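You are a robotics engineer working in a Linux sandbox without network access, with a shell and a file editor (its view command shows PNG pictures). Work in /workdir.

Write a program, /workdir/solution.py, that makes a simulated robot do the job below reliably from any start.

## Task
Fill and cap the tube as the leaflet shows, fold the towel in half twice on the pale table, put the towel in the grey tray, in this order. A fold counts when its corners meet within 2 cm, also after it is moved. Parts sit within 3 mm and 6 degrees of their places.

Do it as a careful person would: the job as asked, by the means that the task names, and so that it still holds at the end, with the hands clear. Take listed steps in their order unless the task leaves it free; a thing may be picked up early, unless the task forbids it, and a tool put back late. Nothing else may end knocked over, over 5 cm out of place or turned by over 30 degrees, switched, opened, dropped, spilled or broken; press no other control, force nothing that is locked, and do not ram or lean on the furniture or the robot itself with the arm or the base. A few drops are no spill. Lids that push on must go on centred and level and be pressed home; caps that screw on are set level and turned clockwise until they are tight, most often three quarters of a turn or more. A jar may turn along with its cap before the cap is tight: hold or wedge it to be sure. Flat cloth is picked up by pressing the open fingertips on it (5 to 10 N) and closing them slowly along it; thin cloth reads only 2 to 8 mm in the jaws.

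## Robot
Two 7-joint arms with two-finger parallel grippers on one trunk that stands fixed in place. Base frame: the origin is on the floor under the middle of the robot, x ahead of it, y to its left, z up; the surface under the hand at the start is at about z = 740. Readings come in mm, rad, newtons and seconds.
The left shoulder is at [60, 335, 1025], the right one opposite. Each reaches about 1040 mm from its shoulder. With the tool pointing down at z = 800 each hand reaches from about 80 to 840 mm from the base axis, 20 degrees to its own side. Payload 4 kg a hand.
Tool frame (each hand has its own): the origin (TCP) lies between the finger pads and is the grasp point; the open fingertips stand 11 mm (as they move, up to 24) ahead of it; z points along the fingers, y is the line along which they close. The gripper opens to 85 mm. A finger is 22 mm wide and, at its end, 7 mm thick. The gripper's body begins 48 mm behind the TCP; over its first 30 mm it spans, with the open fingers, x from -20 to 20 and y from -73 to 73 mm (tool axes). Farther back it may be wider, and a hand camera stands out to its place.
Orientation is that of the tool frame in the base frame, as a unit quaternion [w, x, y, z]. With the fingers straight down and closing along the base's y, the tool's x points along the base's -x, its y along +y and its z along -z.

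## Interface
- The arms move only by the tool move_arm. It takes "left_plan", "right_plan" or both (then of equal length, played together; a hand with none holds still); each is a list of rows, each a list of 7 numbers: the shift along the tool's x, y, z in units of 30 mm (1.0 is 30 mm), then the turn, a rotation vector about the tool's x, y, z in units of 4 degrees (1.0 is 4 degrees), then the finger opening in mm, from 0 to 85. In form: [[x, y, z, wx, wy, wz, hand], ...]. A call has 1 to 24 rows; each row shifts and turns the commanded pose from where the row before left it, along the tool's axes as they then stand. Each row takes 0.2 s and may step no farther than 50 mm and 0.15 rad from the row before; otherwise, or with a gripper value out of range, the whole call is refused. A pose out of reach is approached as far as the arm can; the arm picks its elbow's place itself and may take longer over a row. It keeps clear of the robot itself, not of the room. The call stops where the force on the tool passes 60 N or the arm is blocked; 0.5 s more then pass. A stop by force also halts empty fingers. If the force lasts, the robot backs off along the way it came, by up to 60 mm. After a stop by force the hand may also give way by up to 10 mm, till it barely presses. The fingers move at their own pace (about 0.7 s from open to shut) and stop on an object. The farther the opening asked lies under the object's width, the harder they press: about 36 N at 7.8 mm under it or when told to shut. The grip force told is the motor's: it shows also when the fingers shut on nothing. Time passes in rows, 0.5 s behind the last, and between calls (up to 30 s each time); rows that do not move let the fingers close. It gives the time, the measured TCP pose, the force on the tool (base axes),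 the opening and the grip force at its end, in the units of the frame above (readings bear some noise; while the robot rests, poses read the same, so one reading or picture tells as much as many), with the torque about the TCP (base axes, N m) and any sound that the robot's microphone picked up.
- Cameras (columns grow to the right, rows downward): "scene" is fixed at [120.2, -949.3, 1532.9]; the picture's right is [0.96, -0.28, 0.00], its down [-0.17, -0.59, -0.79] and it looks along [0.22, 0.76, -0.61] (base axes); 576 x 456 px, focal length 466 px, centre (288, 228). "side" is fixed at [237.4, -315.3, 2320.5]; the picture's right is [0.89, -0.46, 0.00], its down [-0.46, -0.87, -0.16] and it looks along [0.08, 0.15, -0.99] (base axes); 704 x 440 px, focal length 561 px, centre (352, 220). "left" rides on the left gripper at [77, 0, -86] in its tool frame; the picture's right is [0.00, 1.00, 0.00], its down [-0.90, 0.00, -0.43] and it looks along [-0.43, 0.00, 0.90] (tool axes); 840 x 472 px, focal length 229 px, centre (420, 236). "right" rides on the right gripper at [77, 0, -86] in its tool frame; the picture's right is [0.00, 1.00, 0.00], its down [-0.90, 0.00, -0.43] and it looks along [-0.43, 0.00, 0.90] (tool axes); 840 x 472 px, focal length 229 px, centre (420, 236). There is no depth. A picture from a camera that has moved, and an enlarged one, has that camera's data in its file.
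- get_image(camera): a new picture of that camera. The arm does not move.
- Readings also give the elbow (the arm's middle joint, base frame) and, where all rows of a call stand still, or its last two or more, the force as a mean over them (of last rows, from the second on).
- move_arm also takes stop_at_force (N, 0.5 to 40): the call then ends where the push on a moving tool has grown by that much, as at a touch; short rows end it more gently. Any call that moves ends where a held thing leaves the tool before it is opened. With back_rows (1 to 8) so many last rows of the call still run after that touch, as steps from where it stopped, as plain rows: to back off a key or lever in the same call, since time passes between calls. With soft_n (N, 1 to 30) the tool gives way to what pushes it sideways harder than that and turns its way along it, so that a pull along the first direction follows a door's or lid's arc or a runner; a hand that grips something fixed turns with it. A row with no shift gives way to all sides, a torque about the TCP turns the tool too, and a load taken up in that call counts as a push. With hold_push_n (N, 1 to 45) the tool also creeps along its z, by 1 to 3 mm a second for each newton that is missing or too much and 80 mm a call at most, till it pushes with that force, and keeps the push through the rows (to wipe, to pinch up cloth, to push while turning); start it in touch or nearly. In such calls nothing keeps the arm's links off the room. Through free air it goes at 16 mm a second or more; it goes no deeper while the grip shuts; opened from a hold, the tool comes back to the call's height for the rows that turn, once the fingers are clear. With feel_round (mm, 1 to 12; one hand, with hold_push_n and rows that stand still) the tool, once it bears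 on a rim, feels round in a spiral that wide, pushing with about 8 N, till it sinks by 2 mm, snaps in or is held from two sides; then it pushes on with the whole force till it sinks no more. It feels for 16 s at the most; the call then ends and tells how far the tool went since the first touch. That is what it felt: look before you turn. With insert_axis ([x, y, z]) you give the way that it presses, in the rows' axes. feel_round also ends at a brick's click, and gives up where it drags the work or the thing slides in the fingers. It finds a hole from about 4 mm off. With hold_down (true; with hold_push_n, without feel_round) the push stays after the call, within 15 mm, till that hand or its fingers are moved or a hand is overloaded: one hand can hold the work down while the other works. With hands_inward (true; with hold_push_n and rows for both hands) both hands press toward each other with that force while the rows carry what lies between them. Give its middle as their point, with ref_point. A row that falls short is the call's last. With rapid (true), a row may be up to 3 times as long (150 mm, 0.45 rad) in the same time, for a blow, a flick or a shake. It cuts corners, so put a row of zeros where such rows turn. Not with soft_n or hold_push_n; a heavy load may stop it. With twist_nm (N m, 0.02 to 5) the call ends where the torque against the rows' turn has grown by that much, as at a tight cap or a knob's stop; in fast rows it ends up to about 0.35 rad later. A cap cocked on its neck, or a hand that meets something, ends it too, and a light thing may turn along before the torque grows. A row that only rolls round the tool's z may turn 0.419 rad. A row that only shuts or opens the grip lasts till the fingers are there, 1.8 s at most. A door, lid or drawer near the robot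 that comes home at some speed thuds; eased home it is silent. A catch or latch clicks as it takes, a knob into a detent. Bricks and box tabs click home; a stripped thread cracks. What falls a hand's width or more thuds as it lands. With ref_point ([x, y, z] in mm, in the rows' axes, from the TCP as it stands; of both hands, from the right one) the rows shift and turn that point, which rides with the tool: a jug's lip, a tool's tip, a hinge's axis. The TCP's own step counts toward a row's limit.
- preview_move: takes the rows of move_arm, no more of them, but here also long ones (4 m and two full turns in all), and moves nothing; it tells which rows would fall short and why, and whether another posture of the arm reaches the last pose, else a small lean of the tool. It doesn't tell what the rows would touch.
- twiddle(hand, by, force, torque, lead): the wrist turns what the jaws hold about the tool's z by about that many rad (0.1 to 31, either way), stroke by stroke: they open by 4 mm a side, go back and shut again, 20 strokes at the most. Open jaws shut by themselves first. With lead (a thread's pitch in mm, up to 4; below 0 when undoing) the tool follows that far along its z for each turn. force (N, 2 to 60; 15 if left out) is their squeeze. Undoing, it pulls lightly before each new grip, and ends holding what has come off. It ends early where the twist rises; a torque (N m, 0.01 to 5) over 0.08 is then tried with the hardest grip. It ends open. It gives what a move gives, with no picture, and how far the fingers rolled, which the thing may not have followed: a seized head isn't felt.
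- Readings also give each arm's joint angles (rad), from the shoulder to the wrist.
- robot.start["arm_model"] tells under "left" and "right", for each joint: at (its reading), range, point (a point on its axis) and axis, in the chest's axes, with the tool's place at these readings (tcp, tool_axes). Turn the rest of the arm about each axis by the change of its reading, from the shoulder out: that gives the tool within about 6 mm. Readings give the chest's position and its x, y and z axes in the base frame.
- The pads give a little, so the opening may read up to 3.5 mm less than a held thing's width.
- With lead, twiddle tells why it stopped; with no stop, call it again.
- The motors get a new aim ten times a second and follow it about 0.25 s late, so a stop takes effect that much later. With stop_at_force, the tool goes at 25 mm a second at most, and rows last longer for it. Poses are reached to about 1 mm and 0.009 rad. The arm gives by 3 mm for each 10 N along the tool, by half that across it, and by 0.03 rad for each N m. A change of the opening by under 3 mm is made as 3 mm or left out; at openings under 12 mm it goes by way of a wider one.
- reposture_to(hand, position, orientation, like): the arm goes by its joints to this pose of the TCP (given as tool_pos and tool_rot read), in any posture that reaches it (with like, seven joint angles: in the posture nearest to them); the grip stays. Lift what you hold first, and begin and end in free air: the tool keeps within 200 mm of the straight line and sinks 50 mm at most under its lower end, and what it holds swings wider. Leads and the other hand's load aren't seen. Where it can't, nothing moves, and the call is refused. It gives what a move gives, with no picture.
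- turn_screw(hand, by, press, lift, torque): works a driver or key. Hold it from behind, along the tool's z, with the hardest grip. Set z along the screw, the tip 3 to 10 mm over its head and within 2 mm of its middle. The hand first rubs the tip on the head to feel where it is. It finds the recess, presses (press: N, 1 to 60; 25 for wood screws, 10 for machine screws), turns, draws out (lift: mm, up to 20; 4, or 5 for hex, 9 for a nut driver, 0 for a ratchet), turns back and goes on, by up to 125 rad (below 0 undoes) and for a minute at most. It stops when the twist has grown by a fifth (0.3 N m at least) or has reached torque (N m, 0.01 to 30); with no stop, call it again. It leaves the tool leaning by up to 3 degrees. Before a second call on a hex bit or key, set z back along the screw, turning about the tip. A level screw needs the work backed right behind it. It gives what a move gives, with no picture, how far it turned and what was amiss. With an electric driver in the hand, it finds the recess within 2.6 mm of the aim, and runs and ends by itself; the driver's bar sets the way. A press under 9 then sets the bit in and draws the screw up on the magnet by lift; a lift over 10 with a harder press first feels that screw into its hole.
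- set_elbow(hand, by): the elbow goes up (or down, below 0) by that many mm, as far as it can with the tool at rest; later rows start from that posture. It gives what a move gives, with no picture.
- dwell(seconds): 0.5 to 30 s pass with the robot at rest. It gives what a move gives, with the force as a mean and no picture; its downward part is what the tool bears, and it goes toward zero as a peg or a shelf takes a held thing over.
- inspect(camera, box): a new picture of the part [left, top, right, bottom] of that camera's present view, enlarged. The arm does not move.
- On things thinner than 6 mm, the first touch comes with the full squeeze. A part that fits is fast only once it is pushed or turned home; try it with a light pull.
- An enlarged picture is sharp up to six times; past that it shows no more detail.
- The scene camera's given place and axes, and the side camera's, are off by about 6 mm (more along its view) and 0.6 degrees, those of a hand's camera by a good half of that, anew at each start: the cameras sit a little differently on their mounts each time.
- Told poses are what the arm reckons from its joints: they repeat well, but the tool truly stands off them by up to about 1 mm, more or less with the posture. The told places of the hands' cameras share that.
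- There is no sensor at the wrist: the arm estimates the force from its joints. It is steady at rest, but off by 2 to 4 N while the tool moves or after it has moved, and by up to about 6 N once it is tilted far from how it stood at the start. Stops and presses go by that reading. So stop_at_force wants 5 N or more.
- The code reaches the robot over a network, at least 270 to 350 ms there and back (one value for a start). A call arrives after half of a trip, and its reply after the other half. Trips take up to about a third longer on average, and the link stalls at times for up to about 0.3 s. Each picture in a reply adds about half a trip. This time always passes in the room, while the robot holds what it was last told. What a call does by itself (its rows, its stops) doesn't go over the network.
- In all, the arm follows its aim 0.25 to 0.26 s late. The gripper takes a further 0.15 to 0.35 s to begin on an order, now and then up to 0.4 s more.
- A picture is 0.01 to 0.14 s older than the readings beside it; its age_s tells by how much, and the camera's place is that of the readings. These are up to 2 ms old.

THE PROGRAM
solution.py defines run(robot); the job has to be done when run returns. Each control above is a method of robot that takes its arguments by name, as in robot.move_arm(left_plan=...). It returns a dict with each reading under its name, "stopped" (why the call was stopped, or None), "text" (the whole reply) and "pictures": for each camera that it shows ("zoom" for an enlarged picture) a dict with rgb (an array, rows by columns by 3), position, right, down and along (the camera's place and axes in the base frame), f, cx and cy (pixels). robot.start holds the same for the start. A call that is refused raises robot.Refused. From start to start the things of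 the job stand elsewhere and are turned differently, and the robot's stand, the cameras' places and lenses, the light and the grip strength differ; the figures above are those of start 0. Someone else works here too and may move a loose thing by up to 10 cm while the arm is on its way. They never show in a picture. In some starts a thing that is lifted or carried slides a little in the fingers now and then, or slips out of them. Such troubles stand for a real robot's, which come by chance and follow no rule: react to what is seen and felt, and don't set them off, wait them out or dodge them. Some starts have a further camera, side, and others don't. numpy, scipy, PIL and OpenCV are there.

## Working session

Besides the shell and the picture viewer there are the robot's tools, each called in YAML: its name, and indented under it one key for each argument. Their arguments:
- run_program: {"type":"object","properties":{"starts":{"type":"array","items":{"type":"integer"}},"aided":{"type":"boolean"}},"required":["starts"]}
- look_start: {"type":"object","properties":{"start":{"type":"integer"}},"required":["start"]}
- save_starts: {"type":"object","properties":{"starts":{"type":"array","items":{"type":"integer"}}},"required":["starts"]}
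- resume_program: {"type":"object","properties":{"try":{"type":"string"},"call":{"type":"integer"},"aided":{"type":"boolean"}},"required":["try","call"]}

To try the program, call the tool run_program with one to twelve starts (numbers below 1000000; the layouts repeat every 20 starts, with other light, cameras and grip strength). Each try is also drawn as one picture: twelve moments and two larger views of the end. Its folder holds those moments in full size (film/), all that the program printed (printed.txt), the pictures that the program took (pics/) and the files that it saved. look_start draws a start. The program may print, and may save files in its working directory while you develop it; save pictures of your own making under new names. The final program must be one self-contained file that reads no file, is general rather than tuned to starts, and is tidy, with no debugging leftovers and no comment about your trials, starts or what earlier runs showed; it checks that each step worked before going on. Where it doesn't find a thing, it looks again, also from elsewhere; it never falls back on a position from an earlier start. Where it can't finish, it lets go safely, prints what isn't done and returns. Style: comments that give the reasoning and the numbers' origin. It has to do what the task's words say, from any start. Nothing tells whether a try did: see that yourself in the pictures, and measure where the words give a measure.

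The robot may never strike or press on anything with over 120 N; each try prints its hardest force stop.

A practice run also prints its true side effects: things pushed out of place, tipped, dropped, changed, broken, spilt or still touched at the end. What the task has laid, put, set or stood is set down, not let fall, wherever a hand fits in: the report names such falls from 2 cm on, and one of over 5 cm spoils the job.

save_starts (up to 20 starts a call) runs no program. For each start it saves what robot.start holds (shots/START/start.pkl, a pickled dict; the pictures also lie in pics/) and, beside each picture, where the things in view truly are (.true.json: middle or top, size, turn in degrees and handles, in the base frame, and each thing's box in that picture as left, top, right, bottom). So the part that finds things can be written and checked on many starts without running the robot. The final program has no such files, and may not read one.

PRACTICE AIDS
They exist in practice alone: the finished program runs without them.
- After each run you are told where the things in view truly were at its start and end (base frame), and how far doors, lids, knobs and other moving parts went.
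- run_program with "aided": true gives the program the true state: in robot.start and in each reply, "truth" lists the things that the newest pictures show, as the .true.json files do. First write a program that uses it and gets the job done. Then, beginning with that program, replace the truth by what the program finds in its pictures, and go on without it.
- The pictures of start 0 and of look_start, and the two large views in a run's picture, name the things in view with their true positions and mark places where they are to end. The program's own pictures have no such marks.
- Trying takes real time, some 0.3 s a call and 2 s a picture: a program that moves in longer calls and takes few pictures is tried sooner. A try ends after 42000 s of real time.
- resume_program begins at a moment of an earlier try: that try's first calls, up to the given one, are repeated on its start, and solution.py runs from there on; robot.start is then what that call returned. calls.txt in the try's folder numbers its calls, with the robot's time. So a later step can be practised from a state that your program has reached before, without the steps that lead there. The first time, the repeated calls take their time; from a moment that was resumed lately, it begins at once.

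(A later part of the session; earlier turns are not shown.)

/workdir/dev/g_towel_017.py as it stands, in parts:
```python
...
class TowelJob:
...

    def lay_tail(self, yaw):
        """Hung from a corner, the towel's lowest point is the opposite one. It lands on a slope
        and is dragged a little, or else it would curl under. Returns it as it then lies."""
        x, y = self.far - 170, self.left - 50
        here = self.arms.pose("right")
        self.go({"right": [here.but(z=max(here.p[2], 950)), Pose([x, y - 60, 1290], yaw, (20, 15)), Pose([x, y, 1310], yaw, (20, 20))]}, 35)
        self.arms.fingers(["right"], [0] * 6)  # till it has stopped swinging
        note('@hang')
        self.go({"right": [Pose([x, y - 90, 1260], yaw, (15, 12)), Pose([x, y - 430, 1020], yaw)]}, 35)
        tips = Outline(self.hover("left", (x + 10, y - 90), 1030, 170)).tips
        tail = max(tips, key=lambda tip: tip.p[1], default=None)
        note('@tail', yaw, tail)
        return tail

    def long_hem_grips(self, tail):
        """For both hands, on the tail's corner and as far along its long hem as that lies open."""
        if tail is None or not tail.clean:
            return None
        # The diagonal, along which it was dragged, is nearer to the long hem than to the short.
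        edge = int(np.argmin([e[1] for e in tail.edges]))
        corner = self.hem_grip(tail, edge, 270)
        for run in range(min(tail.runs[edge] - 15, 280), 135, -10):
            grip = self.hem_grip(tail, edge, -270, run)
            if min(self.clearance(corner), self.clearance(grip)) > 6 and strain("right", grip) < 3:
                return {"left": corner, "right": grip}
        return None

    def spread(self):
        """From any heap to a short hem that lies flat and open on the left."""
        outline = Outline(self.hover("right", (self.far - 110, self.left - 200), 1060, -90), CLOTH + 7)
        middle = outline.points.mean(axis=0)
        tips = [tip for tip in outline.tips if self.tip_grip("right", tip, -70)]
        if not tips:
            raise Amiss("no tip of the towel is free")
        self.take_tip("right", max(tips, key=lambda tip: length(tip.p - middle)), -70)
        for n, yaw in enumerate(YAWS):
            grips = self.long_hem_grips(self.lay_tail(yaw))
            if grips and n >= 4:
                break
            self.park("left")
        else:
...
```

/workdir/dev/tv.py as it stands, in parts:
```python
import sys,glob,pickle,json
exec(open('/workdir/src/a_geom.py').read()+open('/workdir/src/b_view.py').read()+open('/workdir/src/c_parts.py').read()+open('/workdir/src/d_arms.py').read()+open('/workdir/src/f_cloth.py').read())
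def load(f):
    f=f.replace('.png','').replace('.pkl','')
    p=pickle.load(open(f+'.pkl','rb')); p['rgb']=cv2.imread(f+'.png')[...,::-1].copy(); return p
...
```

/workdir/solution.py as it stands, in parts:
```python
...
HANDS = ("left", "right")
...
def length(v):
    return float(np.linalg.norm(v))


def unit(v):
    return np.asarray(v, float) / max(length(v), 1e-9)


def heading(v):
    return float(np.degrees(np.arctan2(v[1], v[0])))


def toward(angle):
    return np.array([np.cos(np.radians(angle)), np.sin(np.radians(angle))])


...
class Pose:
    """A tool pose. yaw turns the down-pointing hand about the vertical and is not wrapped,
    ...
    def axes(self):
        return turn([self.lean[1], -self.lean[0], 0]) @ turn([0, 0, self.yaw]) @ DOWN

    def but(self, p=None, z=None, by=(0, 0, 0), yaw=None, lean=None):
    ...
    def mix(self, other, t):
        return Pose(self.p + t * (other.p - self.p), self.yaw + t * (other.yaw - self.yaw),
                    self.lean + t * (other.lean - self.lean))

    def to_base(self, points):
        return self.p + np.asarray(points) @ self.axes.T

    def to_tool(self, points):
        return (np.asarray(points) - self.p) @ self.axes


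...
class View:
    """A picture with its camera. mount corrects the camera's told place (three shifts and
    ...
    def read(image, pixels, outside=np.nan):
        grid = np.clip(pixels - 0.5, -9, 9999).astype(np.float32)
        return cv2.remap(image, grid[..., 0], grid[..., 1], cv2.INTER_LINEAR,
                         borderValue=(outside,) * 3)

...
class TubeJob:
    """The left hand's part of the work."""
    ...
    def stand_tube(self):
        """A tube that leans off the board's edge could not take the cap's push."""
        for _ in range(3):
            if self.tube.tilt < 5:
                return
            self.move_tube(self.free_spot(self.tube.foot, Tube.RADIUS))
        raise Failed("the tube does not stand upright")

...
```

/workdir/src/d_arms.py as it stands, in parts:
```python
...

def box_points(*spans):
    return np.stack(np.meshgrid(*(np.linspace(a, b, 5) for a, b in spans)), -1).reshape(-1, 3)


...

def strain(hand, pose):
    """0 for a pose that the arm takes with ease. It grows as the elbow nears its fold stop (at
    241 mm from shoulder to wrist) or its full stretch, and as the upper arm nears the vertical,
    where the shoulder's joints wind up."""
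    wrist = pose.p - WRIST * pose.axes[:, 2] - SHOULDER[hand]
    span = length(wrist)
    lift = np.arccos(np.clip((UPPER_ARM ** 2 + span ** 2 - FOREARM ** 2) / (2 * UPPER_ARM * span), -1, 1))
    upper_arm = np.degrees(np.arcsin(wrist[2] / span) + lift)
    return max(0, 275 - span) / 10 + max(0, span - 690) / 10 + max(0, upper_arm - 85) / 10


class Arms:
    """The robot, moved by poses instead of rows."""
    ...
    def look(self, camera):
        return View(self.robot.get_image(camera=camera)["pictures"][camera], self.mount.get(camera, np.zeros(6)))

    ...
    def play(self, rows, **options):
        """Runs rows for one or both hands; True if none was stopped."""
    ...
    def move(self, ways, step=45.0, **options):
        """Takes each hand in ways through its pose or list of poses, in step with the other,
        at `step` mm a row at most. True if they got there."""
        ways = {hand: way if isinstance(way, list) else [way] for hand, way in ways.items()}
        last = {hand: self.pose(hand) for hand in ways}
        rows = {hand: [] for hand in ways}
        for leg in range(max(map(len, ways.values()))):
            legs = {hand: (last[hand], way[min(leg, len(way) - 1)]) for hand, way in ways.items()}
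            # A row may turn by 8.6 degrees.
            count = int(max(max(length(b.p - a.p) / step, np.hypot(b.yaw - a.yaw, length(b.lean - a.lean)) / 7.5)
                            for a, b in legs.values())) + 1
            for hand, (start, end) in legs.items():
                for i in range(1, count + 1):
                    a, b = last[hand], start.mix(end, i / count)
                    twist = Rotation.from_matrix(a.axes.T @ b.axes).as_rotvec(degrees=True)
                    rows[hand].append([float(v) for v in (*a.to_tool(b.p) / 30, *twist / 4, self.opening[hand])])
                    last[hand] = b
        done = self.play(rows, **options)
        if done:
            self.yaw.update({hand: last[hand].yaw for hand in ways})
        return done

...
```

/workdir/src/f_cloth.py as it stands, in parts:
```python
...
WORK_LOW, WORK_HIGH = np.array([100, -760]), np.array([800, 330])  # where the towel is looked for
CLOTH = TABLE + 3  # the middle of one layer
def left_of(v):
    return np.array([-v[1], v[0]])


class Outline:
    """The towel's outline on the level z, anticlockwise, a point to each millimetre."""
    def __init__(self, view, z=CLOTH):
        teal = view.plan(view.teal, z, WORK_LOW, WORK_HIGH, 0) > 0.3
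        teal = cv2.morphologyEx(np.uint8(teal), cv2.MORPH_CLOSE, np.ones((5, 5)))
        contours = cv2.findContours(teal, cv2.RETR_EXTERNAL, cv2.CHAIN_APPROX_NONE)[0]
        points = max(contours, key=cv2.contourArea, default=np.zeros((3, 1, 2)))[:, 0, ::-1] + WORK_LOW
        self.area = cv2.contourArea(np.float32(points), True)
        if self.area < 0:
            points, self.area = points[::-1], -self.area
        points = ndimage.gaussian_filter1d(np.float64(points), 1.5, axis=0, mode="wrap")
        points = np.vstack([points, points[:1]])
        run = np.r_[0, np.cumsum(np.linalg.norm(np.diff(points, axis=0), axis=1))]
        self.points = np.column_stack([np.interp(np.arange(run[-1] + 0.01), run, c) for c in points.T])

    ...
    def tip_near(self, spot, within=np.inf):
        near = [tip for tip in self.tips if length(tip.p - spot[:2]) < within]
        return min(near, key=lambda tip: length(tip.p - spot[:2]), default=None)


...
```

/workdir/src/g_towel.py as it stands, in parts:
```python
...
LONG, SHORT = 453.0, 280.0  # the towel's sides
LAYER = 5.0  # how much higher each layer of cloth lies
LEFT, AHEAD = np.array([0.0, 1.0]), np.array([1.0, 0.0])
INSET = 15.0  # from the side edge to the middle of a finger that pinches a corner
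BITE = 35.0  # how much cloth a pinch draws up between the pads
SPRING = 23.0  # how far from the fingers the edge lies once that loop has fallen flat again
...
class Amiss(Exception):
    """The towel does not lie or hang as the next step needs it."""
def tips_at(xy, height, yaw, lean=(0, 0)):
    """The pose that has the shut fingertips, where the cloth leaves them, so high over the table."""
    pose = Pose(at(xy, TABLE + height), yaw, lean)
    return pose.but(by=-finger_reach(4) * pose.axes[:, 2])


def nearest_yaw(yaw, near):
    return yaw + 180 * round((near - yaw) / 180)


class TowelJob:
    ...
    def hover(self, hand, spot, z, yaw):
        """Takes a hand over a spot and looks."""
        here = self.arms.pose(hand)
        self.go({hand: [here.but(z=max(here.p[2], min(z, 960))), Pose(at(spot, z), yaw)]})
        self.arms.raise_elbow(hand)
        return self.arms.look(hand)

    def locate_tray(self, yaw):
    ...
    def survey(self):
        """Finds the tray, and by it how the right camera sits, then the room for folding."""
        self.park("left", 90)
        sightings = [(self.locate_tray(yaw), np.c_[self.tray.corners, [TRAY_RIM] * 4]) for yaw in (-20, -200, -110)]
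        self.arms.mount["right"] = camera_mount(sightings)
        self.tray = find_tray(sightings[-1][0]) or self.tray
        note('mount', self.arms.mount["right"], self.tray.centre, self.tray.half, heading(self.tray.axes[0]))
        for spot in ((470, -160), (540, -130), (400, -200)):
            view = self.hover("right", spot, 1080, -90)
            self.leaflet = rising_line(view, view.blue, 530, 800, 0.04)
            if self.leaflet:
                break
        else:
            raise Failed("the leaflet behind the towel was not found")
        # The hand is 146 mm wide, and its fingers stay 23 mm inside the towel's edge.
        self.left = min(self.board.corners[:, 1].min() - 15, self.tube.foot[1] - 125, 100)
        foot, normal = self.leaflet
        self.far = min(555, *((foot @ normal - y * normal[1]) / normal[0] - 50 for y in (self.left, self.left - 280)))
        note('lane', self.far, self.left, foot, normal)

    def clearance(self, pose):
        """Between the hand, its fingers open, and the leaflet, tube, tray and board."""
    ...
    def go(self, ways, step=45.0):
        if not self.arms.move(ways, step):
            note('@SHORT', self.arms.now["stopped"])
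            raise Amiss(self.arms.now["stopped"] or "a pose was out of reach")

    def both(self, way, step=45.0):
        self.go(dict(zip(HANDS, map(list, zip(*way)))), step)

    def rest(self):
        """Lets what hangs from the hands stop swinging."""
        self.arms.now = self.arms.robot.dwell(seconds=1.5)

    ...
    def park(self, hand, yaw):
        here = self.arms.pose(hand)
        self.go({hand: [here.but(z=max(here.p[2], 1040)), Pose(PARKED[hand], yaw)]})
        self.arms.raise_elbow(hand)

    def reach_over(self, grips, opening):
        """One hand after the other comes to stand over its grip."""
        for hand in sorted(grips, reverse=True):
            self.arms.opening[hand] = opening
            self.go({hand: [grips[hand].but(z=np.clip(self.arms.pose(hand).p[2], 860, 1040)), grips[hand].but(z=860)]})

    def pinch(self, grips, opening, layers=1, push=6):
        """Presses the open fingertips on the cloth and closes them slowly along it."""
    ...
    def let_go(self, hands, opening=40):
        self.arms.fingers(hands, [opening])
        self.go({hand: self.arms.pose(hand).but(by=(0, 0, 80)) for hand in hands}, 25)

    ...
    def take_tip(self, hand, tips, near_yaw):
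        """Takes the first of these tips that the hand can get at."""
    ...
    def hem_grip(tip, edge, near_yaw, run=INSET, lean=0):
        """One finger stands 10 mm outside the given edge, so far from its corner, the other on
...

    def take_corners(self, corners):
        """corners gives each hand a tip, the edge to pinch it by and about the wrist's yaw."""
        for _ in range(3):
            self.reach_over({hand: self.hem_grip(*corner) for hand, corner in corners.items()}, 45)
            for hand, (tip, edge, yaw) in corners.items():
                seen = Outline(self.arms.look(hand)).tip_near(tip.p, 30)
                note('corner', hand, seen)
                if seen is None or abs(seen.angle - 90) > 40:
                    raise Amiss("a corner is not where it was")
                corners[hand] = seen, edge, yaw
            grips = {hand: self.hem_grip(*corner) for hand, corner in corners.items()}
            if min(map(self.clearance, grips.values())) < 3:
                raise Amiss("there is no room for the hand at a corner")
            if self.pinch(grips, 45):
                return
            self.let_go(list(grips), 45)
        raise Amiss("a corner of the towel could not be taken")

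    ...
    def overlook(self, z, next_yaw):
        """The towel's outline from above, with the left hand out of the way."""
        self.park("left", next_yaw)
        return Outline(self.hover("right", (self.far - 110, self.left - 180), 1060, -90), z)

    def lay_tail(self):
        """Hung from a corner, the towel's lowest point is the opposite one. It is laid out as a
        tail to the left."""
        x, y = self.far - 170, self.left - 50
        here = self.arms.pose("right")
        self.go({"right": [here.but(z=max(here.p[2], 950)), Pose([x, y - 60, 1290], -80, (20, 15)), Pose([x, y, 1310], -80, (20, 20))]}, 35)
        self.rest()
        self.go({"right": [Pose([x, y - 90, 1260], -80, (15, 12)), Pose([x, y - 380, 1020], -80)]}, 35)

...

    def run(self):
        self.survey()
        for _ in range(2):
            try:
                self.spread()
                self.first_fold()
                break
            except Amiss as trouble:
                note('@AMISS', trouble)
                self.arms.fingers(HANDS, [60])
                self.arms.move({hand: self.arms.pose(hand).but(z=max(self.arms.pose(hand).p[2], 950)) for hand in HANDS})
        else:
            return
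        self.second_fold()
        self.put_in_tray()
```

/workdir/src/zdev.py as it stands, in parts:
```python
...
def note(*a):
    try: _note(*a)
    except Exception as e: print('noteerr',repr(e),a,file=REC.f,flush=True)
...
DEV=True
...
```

View /tmp/m.png

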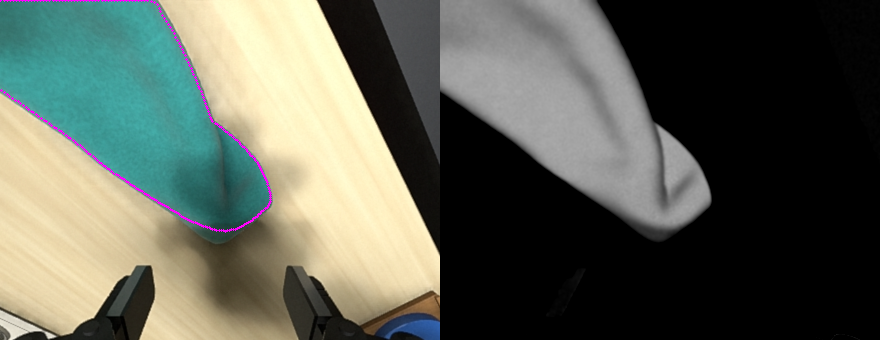

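```bash
cd /workdir && python - <<'E'
f=open('src/f_cloth.py').read()
f=f.replace('''        teal = view.plan(view.teal, z, WORK_LOW, WORK_HIGH, 0) > 0.3
''','''        # Seen at a glancing angle the cloth greys. Against wood (-0.4) it still shows then.
        plan = view.plan(view.teal, z, WORK_LOW, WORK_HIGH, 0)
        by_wood = (ndimage.maximum_filter(plan, 21) > 0.4) & (ndimage.minimum_filter(plan, 21) < -0.2)
        teal = plan > np.where(by_wood, 0.15, 0.3)
''')
open('src/f_cloth.py','w').write(f)

d=open('src/d_arms.py').read()
old=d[d.index('def box_points'):d.index('def strain')]
new='''# The hand in its own axes, as boxes: half-open fingers, linkage, body and wrist, the camera and
# the block opposite to it.
HAND_BOXES = np.array([[(-11, -36, -20), (11, 36, 20)], [(-20, -73, -85), (20, 73, -20)], [(-42, -42, -200), (42, 42, -85)],
                       [(-45, -45, -340), (45, 45, -200)], [(60, -22, -125), (112, 22, -82)], [(-56, -18, -115), (-28, 18, -82)]])
HAND_SHAPE = np.vstack([np.stack(np.meshgrid(*np.linspace(*box, 5).T), -1).reshape(-1, 3) for box in HAND_BOXES])


def gap_between(a, b):
    """Between the hands at two poses."""
    def from_boxes(points):
        outside = np.maximum(HAND_BOXES[:, :1] - points, points - HAND_BOXES[:, 1:])
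        return np.linalg.norm(np.maximum(outside, 0), axis=-1).min()

    return min(from_boxes(a.to_tool(b.to_base(HAND_SHAPE))), from_boxes(b.to_tool(a.to_base(HAND_SHAPE))))


'''
d=d.replace(old,new)
old=d[d.index('        last = {hand: self.pose(hand) for hand in ways}'):d.index('        done = self.play(rows')]
new='''        last = {hand: self.pose(hand) for hand in HANDS}
        least_gap = min(12, gap_between(*last.values()) - 2)
        rows = {hand: [] for hand in ways}
        for leg in range(max(map(len, ways.values()))):
            legs = {hand: (last[hand], way[min(leg, len(way) - 1)]) for hand, way in ways.items()}
            # A row may turn by 8.6 degrees.
            count = int(max(max(length(b.p - a.p) / step, np.hypot(b.yaw - a.yaw, length(b.lean - a.lean)) / 7.5)
                            for a, b in legs.values())) + 1
            for i in range(1, count + 1):
                for hand, (start, end) in legs.items():
                    a, b = last[hand], start.mix(end, i / count)
                    twist = Rotation.from_matrix(a.axes.T @ b.axes).as_rotvec(degrees=True)
                    rows[hand].append([float(v) for v in (*a.to_tool(b.p) / 30, *twist / 4, self.opening[hand])])
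                    last[hand] = b
                if gap_between(*last.values()) < least_gap:
                    note('GAP', last['left'].p, last['left'].yaw, last['right'].p, last['right'].yaw)
                    return False
'''
d=d.replace(old,new).replace("at `step` mm a row at most. True if they got there.","at `step` mm a row at most. True if they got there. Nothing moves if they would meet.")
open('src/d_arms.py','w').write(d)

s=open('src/g_towel.py').read()
s=s.replace('''self.tube.foot[1] - 125, 100)''','''self.tube.foot[1] - 125, 130)''')
s=s.replace('''    def take_corners(self, corners):''','''    def take_corners(self, corners):''')
a=s.index('    def lay_tail(self):'); b=s.index('    def run(self):')
new='''    def lay_tail(self, yaw):
        """Hung from a corner, the towel's lowest point is the opposite one. It is laid out as a
        tail to the left. Returns the tips at its end."""
        x, y = self.far - 170, self.left - 50
        here = self.arms.pose("right")
        self.go({"right": [here.but(z=max(here.p[2], 950)), Pose([x, y - 60, 1290], yaw, (20, 15)), Pose([x, y, 1310], yaw, (20, 20))]}, 35)
        self.rest()
        self.go({"right": [Pose([x, y - 90, 1260], yaw, (15, 12)), Pose([x, y - 380, 1020], yaw)]}, 35)
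        outline = Outline(self.hover("left", (x + 20, y - 70), 1030, 150), CLOTH + 4)
        end = max(outline.points[:, 1].max() - 60, y - 190)  # a shorter tail did not hang from a corner
        return sorted((tip for tip in outline.tips if tip.p[1] > end), key=lambda tip: -tip.p[1])

    def lay_flaps(self, yaw):
        """With the diagonal held, the other two corners hang down as flaps. They are laid out
        ahead, short of the tray."""
        left = self.left + 10
        right = np.clip(self.tray.corners[:, 1].max() + 70, left - 390, left - 310)

        def poses(x, height, lean=0):  # near its shoulder the right hand has to lean
            return tips_at((x, left), height, 90), tips_at((x, right), height, yaw, (lean, 0))

        self.both([poses(self.far - 150, 290), poses(self.far - 10, 330)], 35)
        self.rest()
        note('@diagonal', left - right)
        self.both([poses(self.far, 300), poses(self.far - 110, 220), poses(self.far - 230, 85, -20), poses(self.far - 265, 45, -25)], 30)

    def flap_grips(self, outline):
        """For both hands: on the corner of the right flap, and on its long hem where that lies single."""
        for tip in sorted(outline.tips, key=lambda tip: -tip.p[0]):
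            if tip.clean and tip.p[1] < self.left - 170 and 75 < heading(tip.edges[0]) < 145:
                corner = self.hem_grip(tip, 0, -270)
                for run in range(min(tip.runs[0] - 35, 200), 149, -10):
                    # The camera is between the hands; each degree of lean makes 2 mm of room for it.
                    grip = self.hem_grip(tip, 0, 90, run, (206 - run) / 2)
                    if min(self.clearance(corner), self.clearance(grip)) > 6 and strain("left", grip) < 3:
                        return {"left": grip, "right": corner}
        return None

    def lay_sheet(self):
        """Nothing lay across the held stretch of hem, so the short hem hangs straight under the
        right hand. The rest gathers under the left one."""
        span, near = self.span(), self.far - SHORT + 10
        aside = max(0, 191 - span) / 2

        def poses(x, height, lean=0):
            return [tips_at((x, self.left - 90), height, 90, (lean, -aside)),
                    tips_at((x, self.left - 90 - span), height, -270, (lean, 0))]

        self.both([poses(near + 170, 250), poses(near + 130, 420)], 35)
        self.rest()
        note('@long', span)
        self.both([poses(near + 40, 330, -10), poses(near - 30, 275, -20), poses(near + 70, 232, -10),
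                   poses(near + 235, 50), poses(near + 255, 14, -15)], 28)
        self.let_go(HANDS)

    @staticmethod
    def short_hem(outline):
        """What take_corners needs for a short hem that lies open, or None."""
        for a in outline.tips:
            for b in outline.tips:
                along = unit(b.p - a.p)
                if (abs(length(a.p - b.p) - SHORT) < 20 and min(along @ a.edges[0], -along @ b.edges[1]) > 0.95
                        and max(abs(a.angle - 90), abs(b.angle - 90)) < 25):
                    left, right = sorted([(a, 0), (b, 1)], key=lambda corner: corner[0].p[0] - corner[0].p[1])
                    way = heading(right[0].p - left[0].p)
                    return {"left": (*left, way + 180), "right": (*right, way - 180)}
        return None

    def spread(self):
        """From any heap to both hands on the corners of a short hem. Returns the way that its
        outside faces once the hands are side by side."""
        outline = self.overlook(CLOTH + 7, 120)
        middle = outline.points.mean(axis=0)
        self.take_tip("right", sorted(outline.tips, key=lambda tip: -length(tip.p - middle)), -70)
        # A flap may come to hang over the diagonal, or behind the other one. Turning the wrist
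        # changes how the towel falls.
        for tail_yaw, flap_yaw in TURNS:
            self.take_tip("left", self.lay_tail(tail_yaw), 90)
            self.lay_flaps(flap_yaw)
            self.let_go(["left"], 50)
            outline = Outline(self.hover("left", (self.far - 150, self.left - 100), 1030, 150))
            note('@flaps', tail_yaw, *[t for t in outline.tips if t.p[0] > 380])
            if self.flap_grips(outline):
                break
            self.park("left", 120)
        else:
            raise Amiss("no flap came to lie open")
        self.let_go(["right"], 50)
        grips = self.flap_grips(self.overlook(CLOTH, 120))
        if not grips:
            raise Amiss("the flap has closed up")
        self.reach_over(grips, 45)
        if not self.pinch(grips, 45):
            raise Amiss("the long hem could not be taken")
        self.lay_sheet()
        outline = self.overlook(CLOTH, 180)
        note('@sheet', *[t for t in outline.tips if t.p[1] < self.left - 220])
        corners = self.short_hem(outline)
        if not corners:
            raise Amiss("the short hem did not come to lie open")
        self.take_corners(corners)
        return AHEAD if corners["left"][1] else -AHEAD

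    # -- folding

    def first_fold(self, out):
        """Lifts the held hem till the towel hangs free, lays half of it out from the lower hem
        on, and brings the held hem back onto that. `out` is the way that both then face."""
        half, free, span = LONG / 2, LONG - BITE + 5, self.span()  # free is what hangs from the fingertips
        landing = np.array([self.far - 130, self.left - 170]) + half / 2 * out
        across = LEFT

        def poses(back, height, lean=(0, 0)):
            return [tips_at(landing - back * out + side * span / 2 * across, height, heading(across) + turned, lean)
                    for side, turned in ((1, 0), (-1, -360))]

        # The hands swing round to stand side by side while the towel comes off the table.
        here = [self.arms.pose(hand) for hand in HANDS]
        middle, way = (here[0].p + here[1].p)[:2] / 2, here[0].yaw
        goal = landing - 80 * out
        self.both([[tips_at(middle + share * (goal - middle) + side * span / 2 * toward(yaw), 120 + 260 * share, yaw + turned)
                    for side, turned in ((1, 0), (-1, -360))]
                   for share in (0, 0.2, 0.4, 0.6, 0.8, 1) for yaw in [way + share * (90 - way)]], 30)
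        hang = 28 * out  # for the arms to reach that high
        self.both([poses(-45, free + 18, hang)], 25)
        self.rest()
        note('@hanging')
        # A hem that comes straight down tucks itself under. So it glides in, and is dragged a little.
        self.both([poses(0, free, hang), poses(60, free - 18, hang), poses(half + 40, free - half + 5)], 22)
        reach = half - SPRING

        def arc(angle):
            a = np.radians(angle)
            return half - reach * np.sin(a) ** 1.3, MODE['drop'] + (free - half) * np.cos(a) ** 1.3

        self.both([poses(*arc(a)) for a in (15, 30, 45)], 25)
        ends = []
        for hand, side in zip(HANDS, (1, -1)):
            tip = Outline(self.arms.look(hand)).tip_near(landing + side * SHORT / 2 * across, 90)
            note('@landed', hand, tip)
            if tip is None:
                raise Amiss("the lower hem did not land flat")
            ends.append(tip.p)
        landing, across = np.mean(ends, axis=0), unit(ends[0] - ends[1])
        out = left_of(across) * np.sign(left_of(across) @ out)
        self.both([poses(*arc(a)) for a in (60, 72, 82, 89.99)], 15)
        note('@down')
        self.let_go(HANDS)
        note('@FOLD1')
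        if DEV:
            for hand in HANDS: self.arms.look(hand)

    def second_fold(self):
        """Lifted by its middle line, the towel hangs with its halves together, and is laid down so."""
        corners = self.overlook(CLOTH + LAYER, 180).corners
        note('corners', *corners)
        ends = corners[[1, 2]], corners[[0, 3]]  # near and far, each with its left corner first
        middles = [end.mean(axis=0) for end in ends]
        ahead = unit(middles[1] - middles[0])
        grips = {hand: tips_at(middle + side * (INSET + 3) * ahead, 0, nearest_yaw(heading(end[0] - end[1]) + 90, side * 180))
                 for hand, middle, end, side in zip(HANDS, middles, ends, (1, -1))}
        opening = MODE['mid']
        self.reach_over(grips, opening)
        if DEV:
            for hand in HANDS: self.arms.look(hand)
        if not self.pinch(grips, opening, 2, 8):
            raise Amiss("the middle line could not be taken")
        way, free = -left_of(ahead), (SHORT - opening) / 2 + 5

        def poses(along, height, lean=0):
            return [tips_at(grip.p[:2] + (along - 100) * way, height, grip.yaw, -lean * way) for grip in grips.values()]

        self.both([poses(100, free + 25), poses(-45, free + 22)], 15)
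        self.rest()
        note('@hanging')
        self.both([poses(0, free), poses(50, free - 15), poses(free + 15, 45), poses(free + 45, 22)], 15)
        note('@down')
        self.let_go(HANDS, 45)
        note('@FOLD2')

    def put_in_tray(self):
        """Takes the packet by its far end, and lays it along the tray."""
        corners = self.overlook(CLOTH + 2 * LAYER, 180).corners
        note('corners', *corners)
        end, other = corners[[0, 3]].mean(axis=0), corners[[1, 2]].mean(axis=0)
        inward = unit(other - end)
        if DEV:
            self.hover("right", other + [30, 0], 900, -180)
        self.locate_tray(-90)
        opening, lean = 65, MODE['scoop']
        grip = tips_at(end + (opening / 2 - 10) * inward, 0, nearest_yaw(heading(inward) + 90, -90), lean * inward)
        self.reach_over({"right": grip}, opening)
        if not self.pinch({"right": grip}, opening, 4, 10):
            raise Amiss("the folded towel could not be taken")
        ahead, size = self.tray.axes[0], length(other - end)
        yaw, free = heading(ahead) - 90, size - 45
        self.go({"right": [tips_at(end + 40 * inward, 120, grip.yaw), tips_at(end + 110 * inward, free + 60, grip.yaw)]}, 20)
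        note('@hanging')

        def pose(along, height, lean=0):
            return tips_at(self.tray.centre + along * ahead, height, yaw, lean * ahead)

        self.go({"right": [pose(-150, free + 60, -15), pose(-190, free + 25, -20)]}, 25)
        self.rest()
        self.go({"right": [pose(-130, free + 5, -15), pose(-60, free - 20), pose(size / 2 - 55, 60, -10), pose(size / 2 - 35, 28, -20)]}, 15)
        note('@down')
        self.let_go(["right"], 55)
        note('@TRAY')
        if DEV:
            self.hover("right", self.tray.centre, 1000, -90)

'''
s=s[:a]+new+s[b:]
s=s.replace('''                self.spread()
                self.first_fold()
''','''                self.first_fold(self.spread())
''').replace('for _ in range(2):\n            try','for _ in range(ROUNDS):\n            try')
open('src/g_towel.py','w').write(s)
E
cat > dev/x19.py <<'E'
def job(robot):
    global TURNS, MODE, ROUNDS
    g=int(robot.start['left_tool_pos'][0]*10)%4; h=int(robot.start['left_tool_pos'][2]*10)
    TURNS=[(-80,-90),(-170,-90),(-260,-270)]; ROUNDS=1
    MODE=dict(drop=14,mid=(45,60)[g//2],scoop=(0,15)[h%2])
    note('MODE',MODE)
    arms=Arms(robot)
    arms.go("right", Pose([400, -400, 1080], -10))
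    tj=TubeJob(arms); tj.survey(); tj.stand_tube()
    TowelJob(arms,tj.board,tj.tube).run()
E
cat src/[a-g]_*.py src/zdev.py dev/x19.py > solution.py
cat > /tmp/t.py <<'E'
exec(open('/workdir/solution.py').read())
import time
for span in (135,160,185,200):
    aside=max(0,191-span)/2
    print(span,gap_between(tips_at((400,0),0,90,(0,-aside)),tips_at((400,-span),0,-270)), gap_between(tips_at((400,0),0,90,(-20,-aside)),tips_at((400,-span),0,-270,(-20,0))))
print(gap_between(tips_at((333,0),0,180),tips_at((333+188,0),0,-180)))
t=time.time(); [gap_between(tips_at((333,0),0,180),tips_at((333+188,0),0,-180)) for _ in range(100)]; print(time.time()-t)
v=View(dict(pickle.load(open('runs/018_start14/051_left.pkl','rb')),rgb=cv2.imread('runs/018_start14/051_left.png')[...,::-1].copy())); print([(t.p.round(),int(t.angle)) for t in Outline(v,CLOTH+4).tips])
E
python /tmp/t.py; grep -n "HAND_SHAPE\|box_points" src/*.py
```

```text
135 30.788168801643426 27.84396131397271
160 24.44122397260776 22.80261270528416
185 22.70904808349347 22.49585501955444
200 32.0 31.99999999999997
20.0
0.0729970932006836
[(array([ 272., -219.]), 117), (array([ 423., -344.]), 36), (array([356., -57.]), 102), (array([285., -54.]), 92)]
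src/d_arms.py:12:HAND_SHAPE = np.vstack([np.stack(np.meshgrid(*np.linspace(*box, 5).T), -1).reshape(-1, 3) for box in HAND_BOXES])
src/d_arms.py:21:    return min(from_boxes(a.to_tool(b.to_base(HAND_SHAPE))), from_boxes(b.to_tool(a.to_base(HAND_SHAPE))))
src/e_tube.py:137:            points = pose.to_base(HAND_SHAPE) - part.foot
src/g_towel.py:76:        points = pose.to_base(HAND_SHAPE)
```

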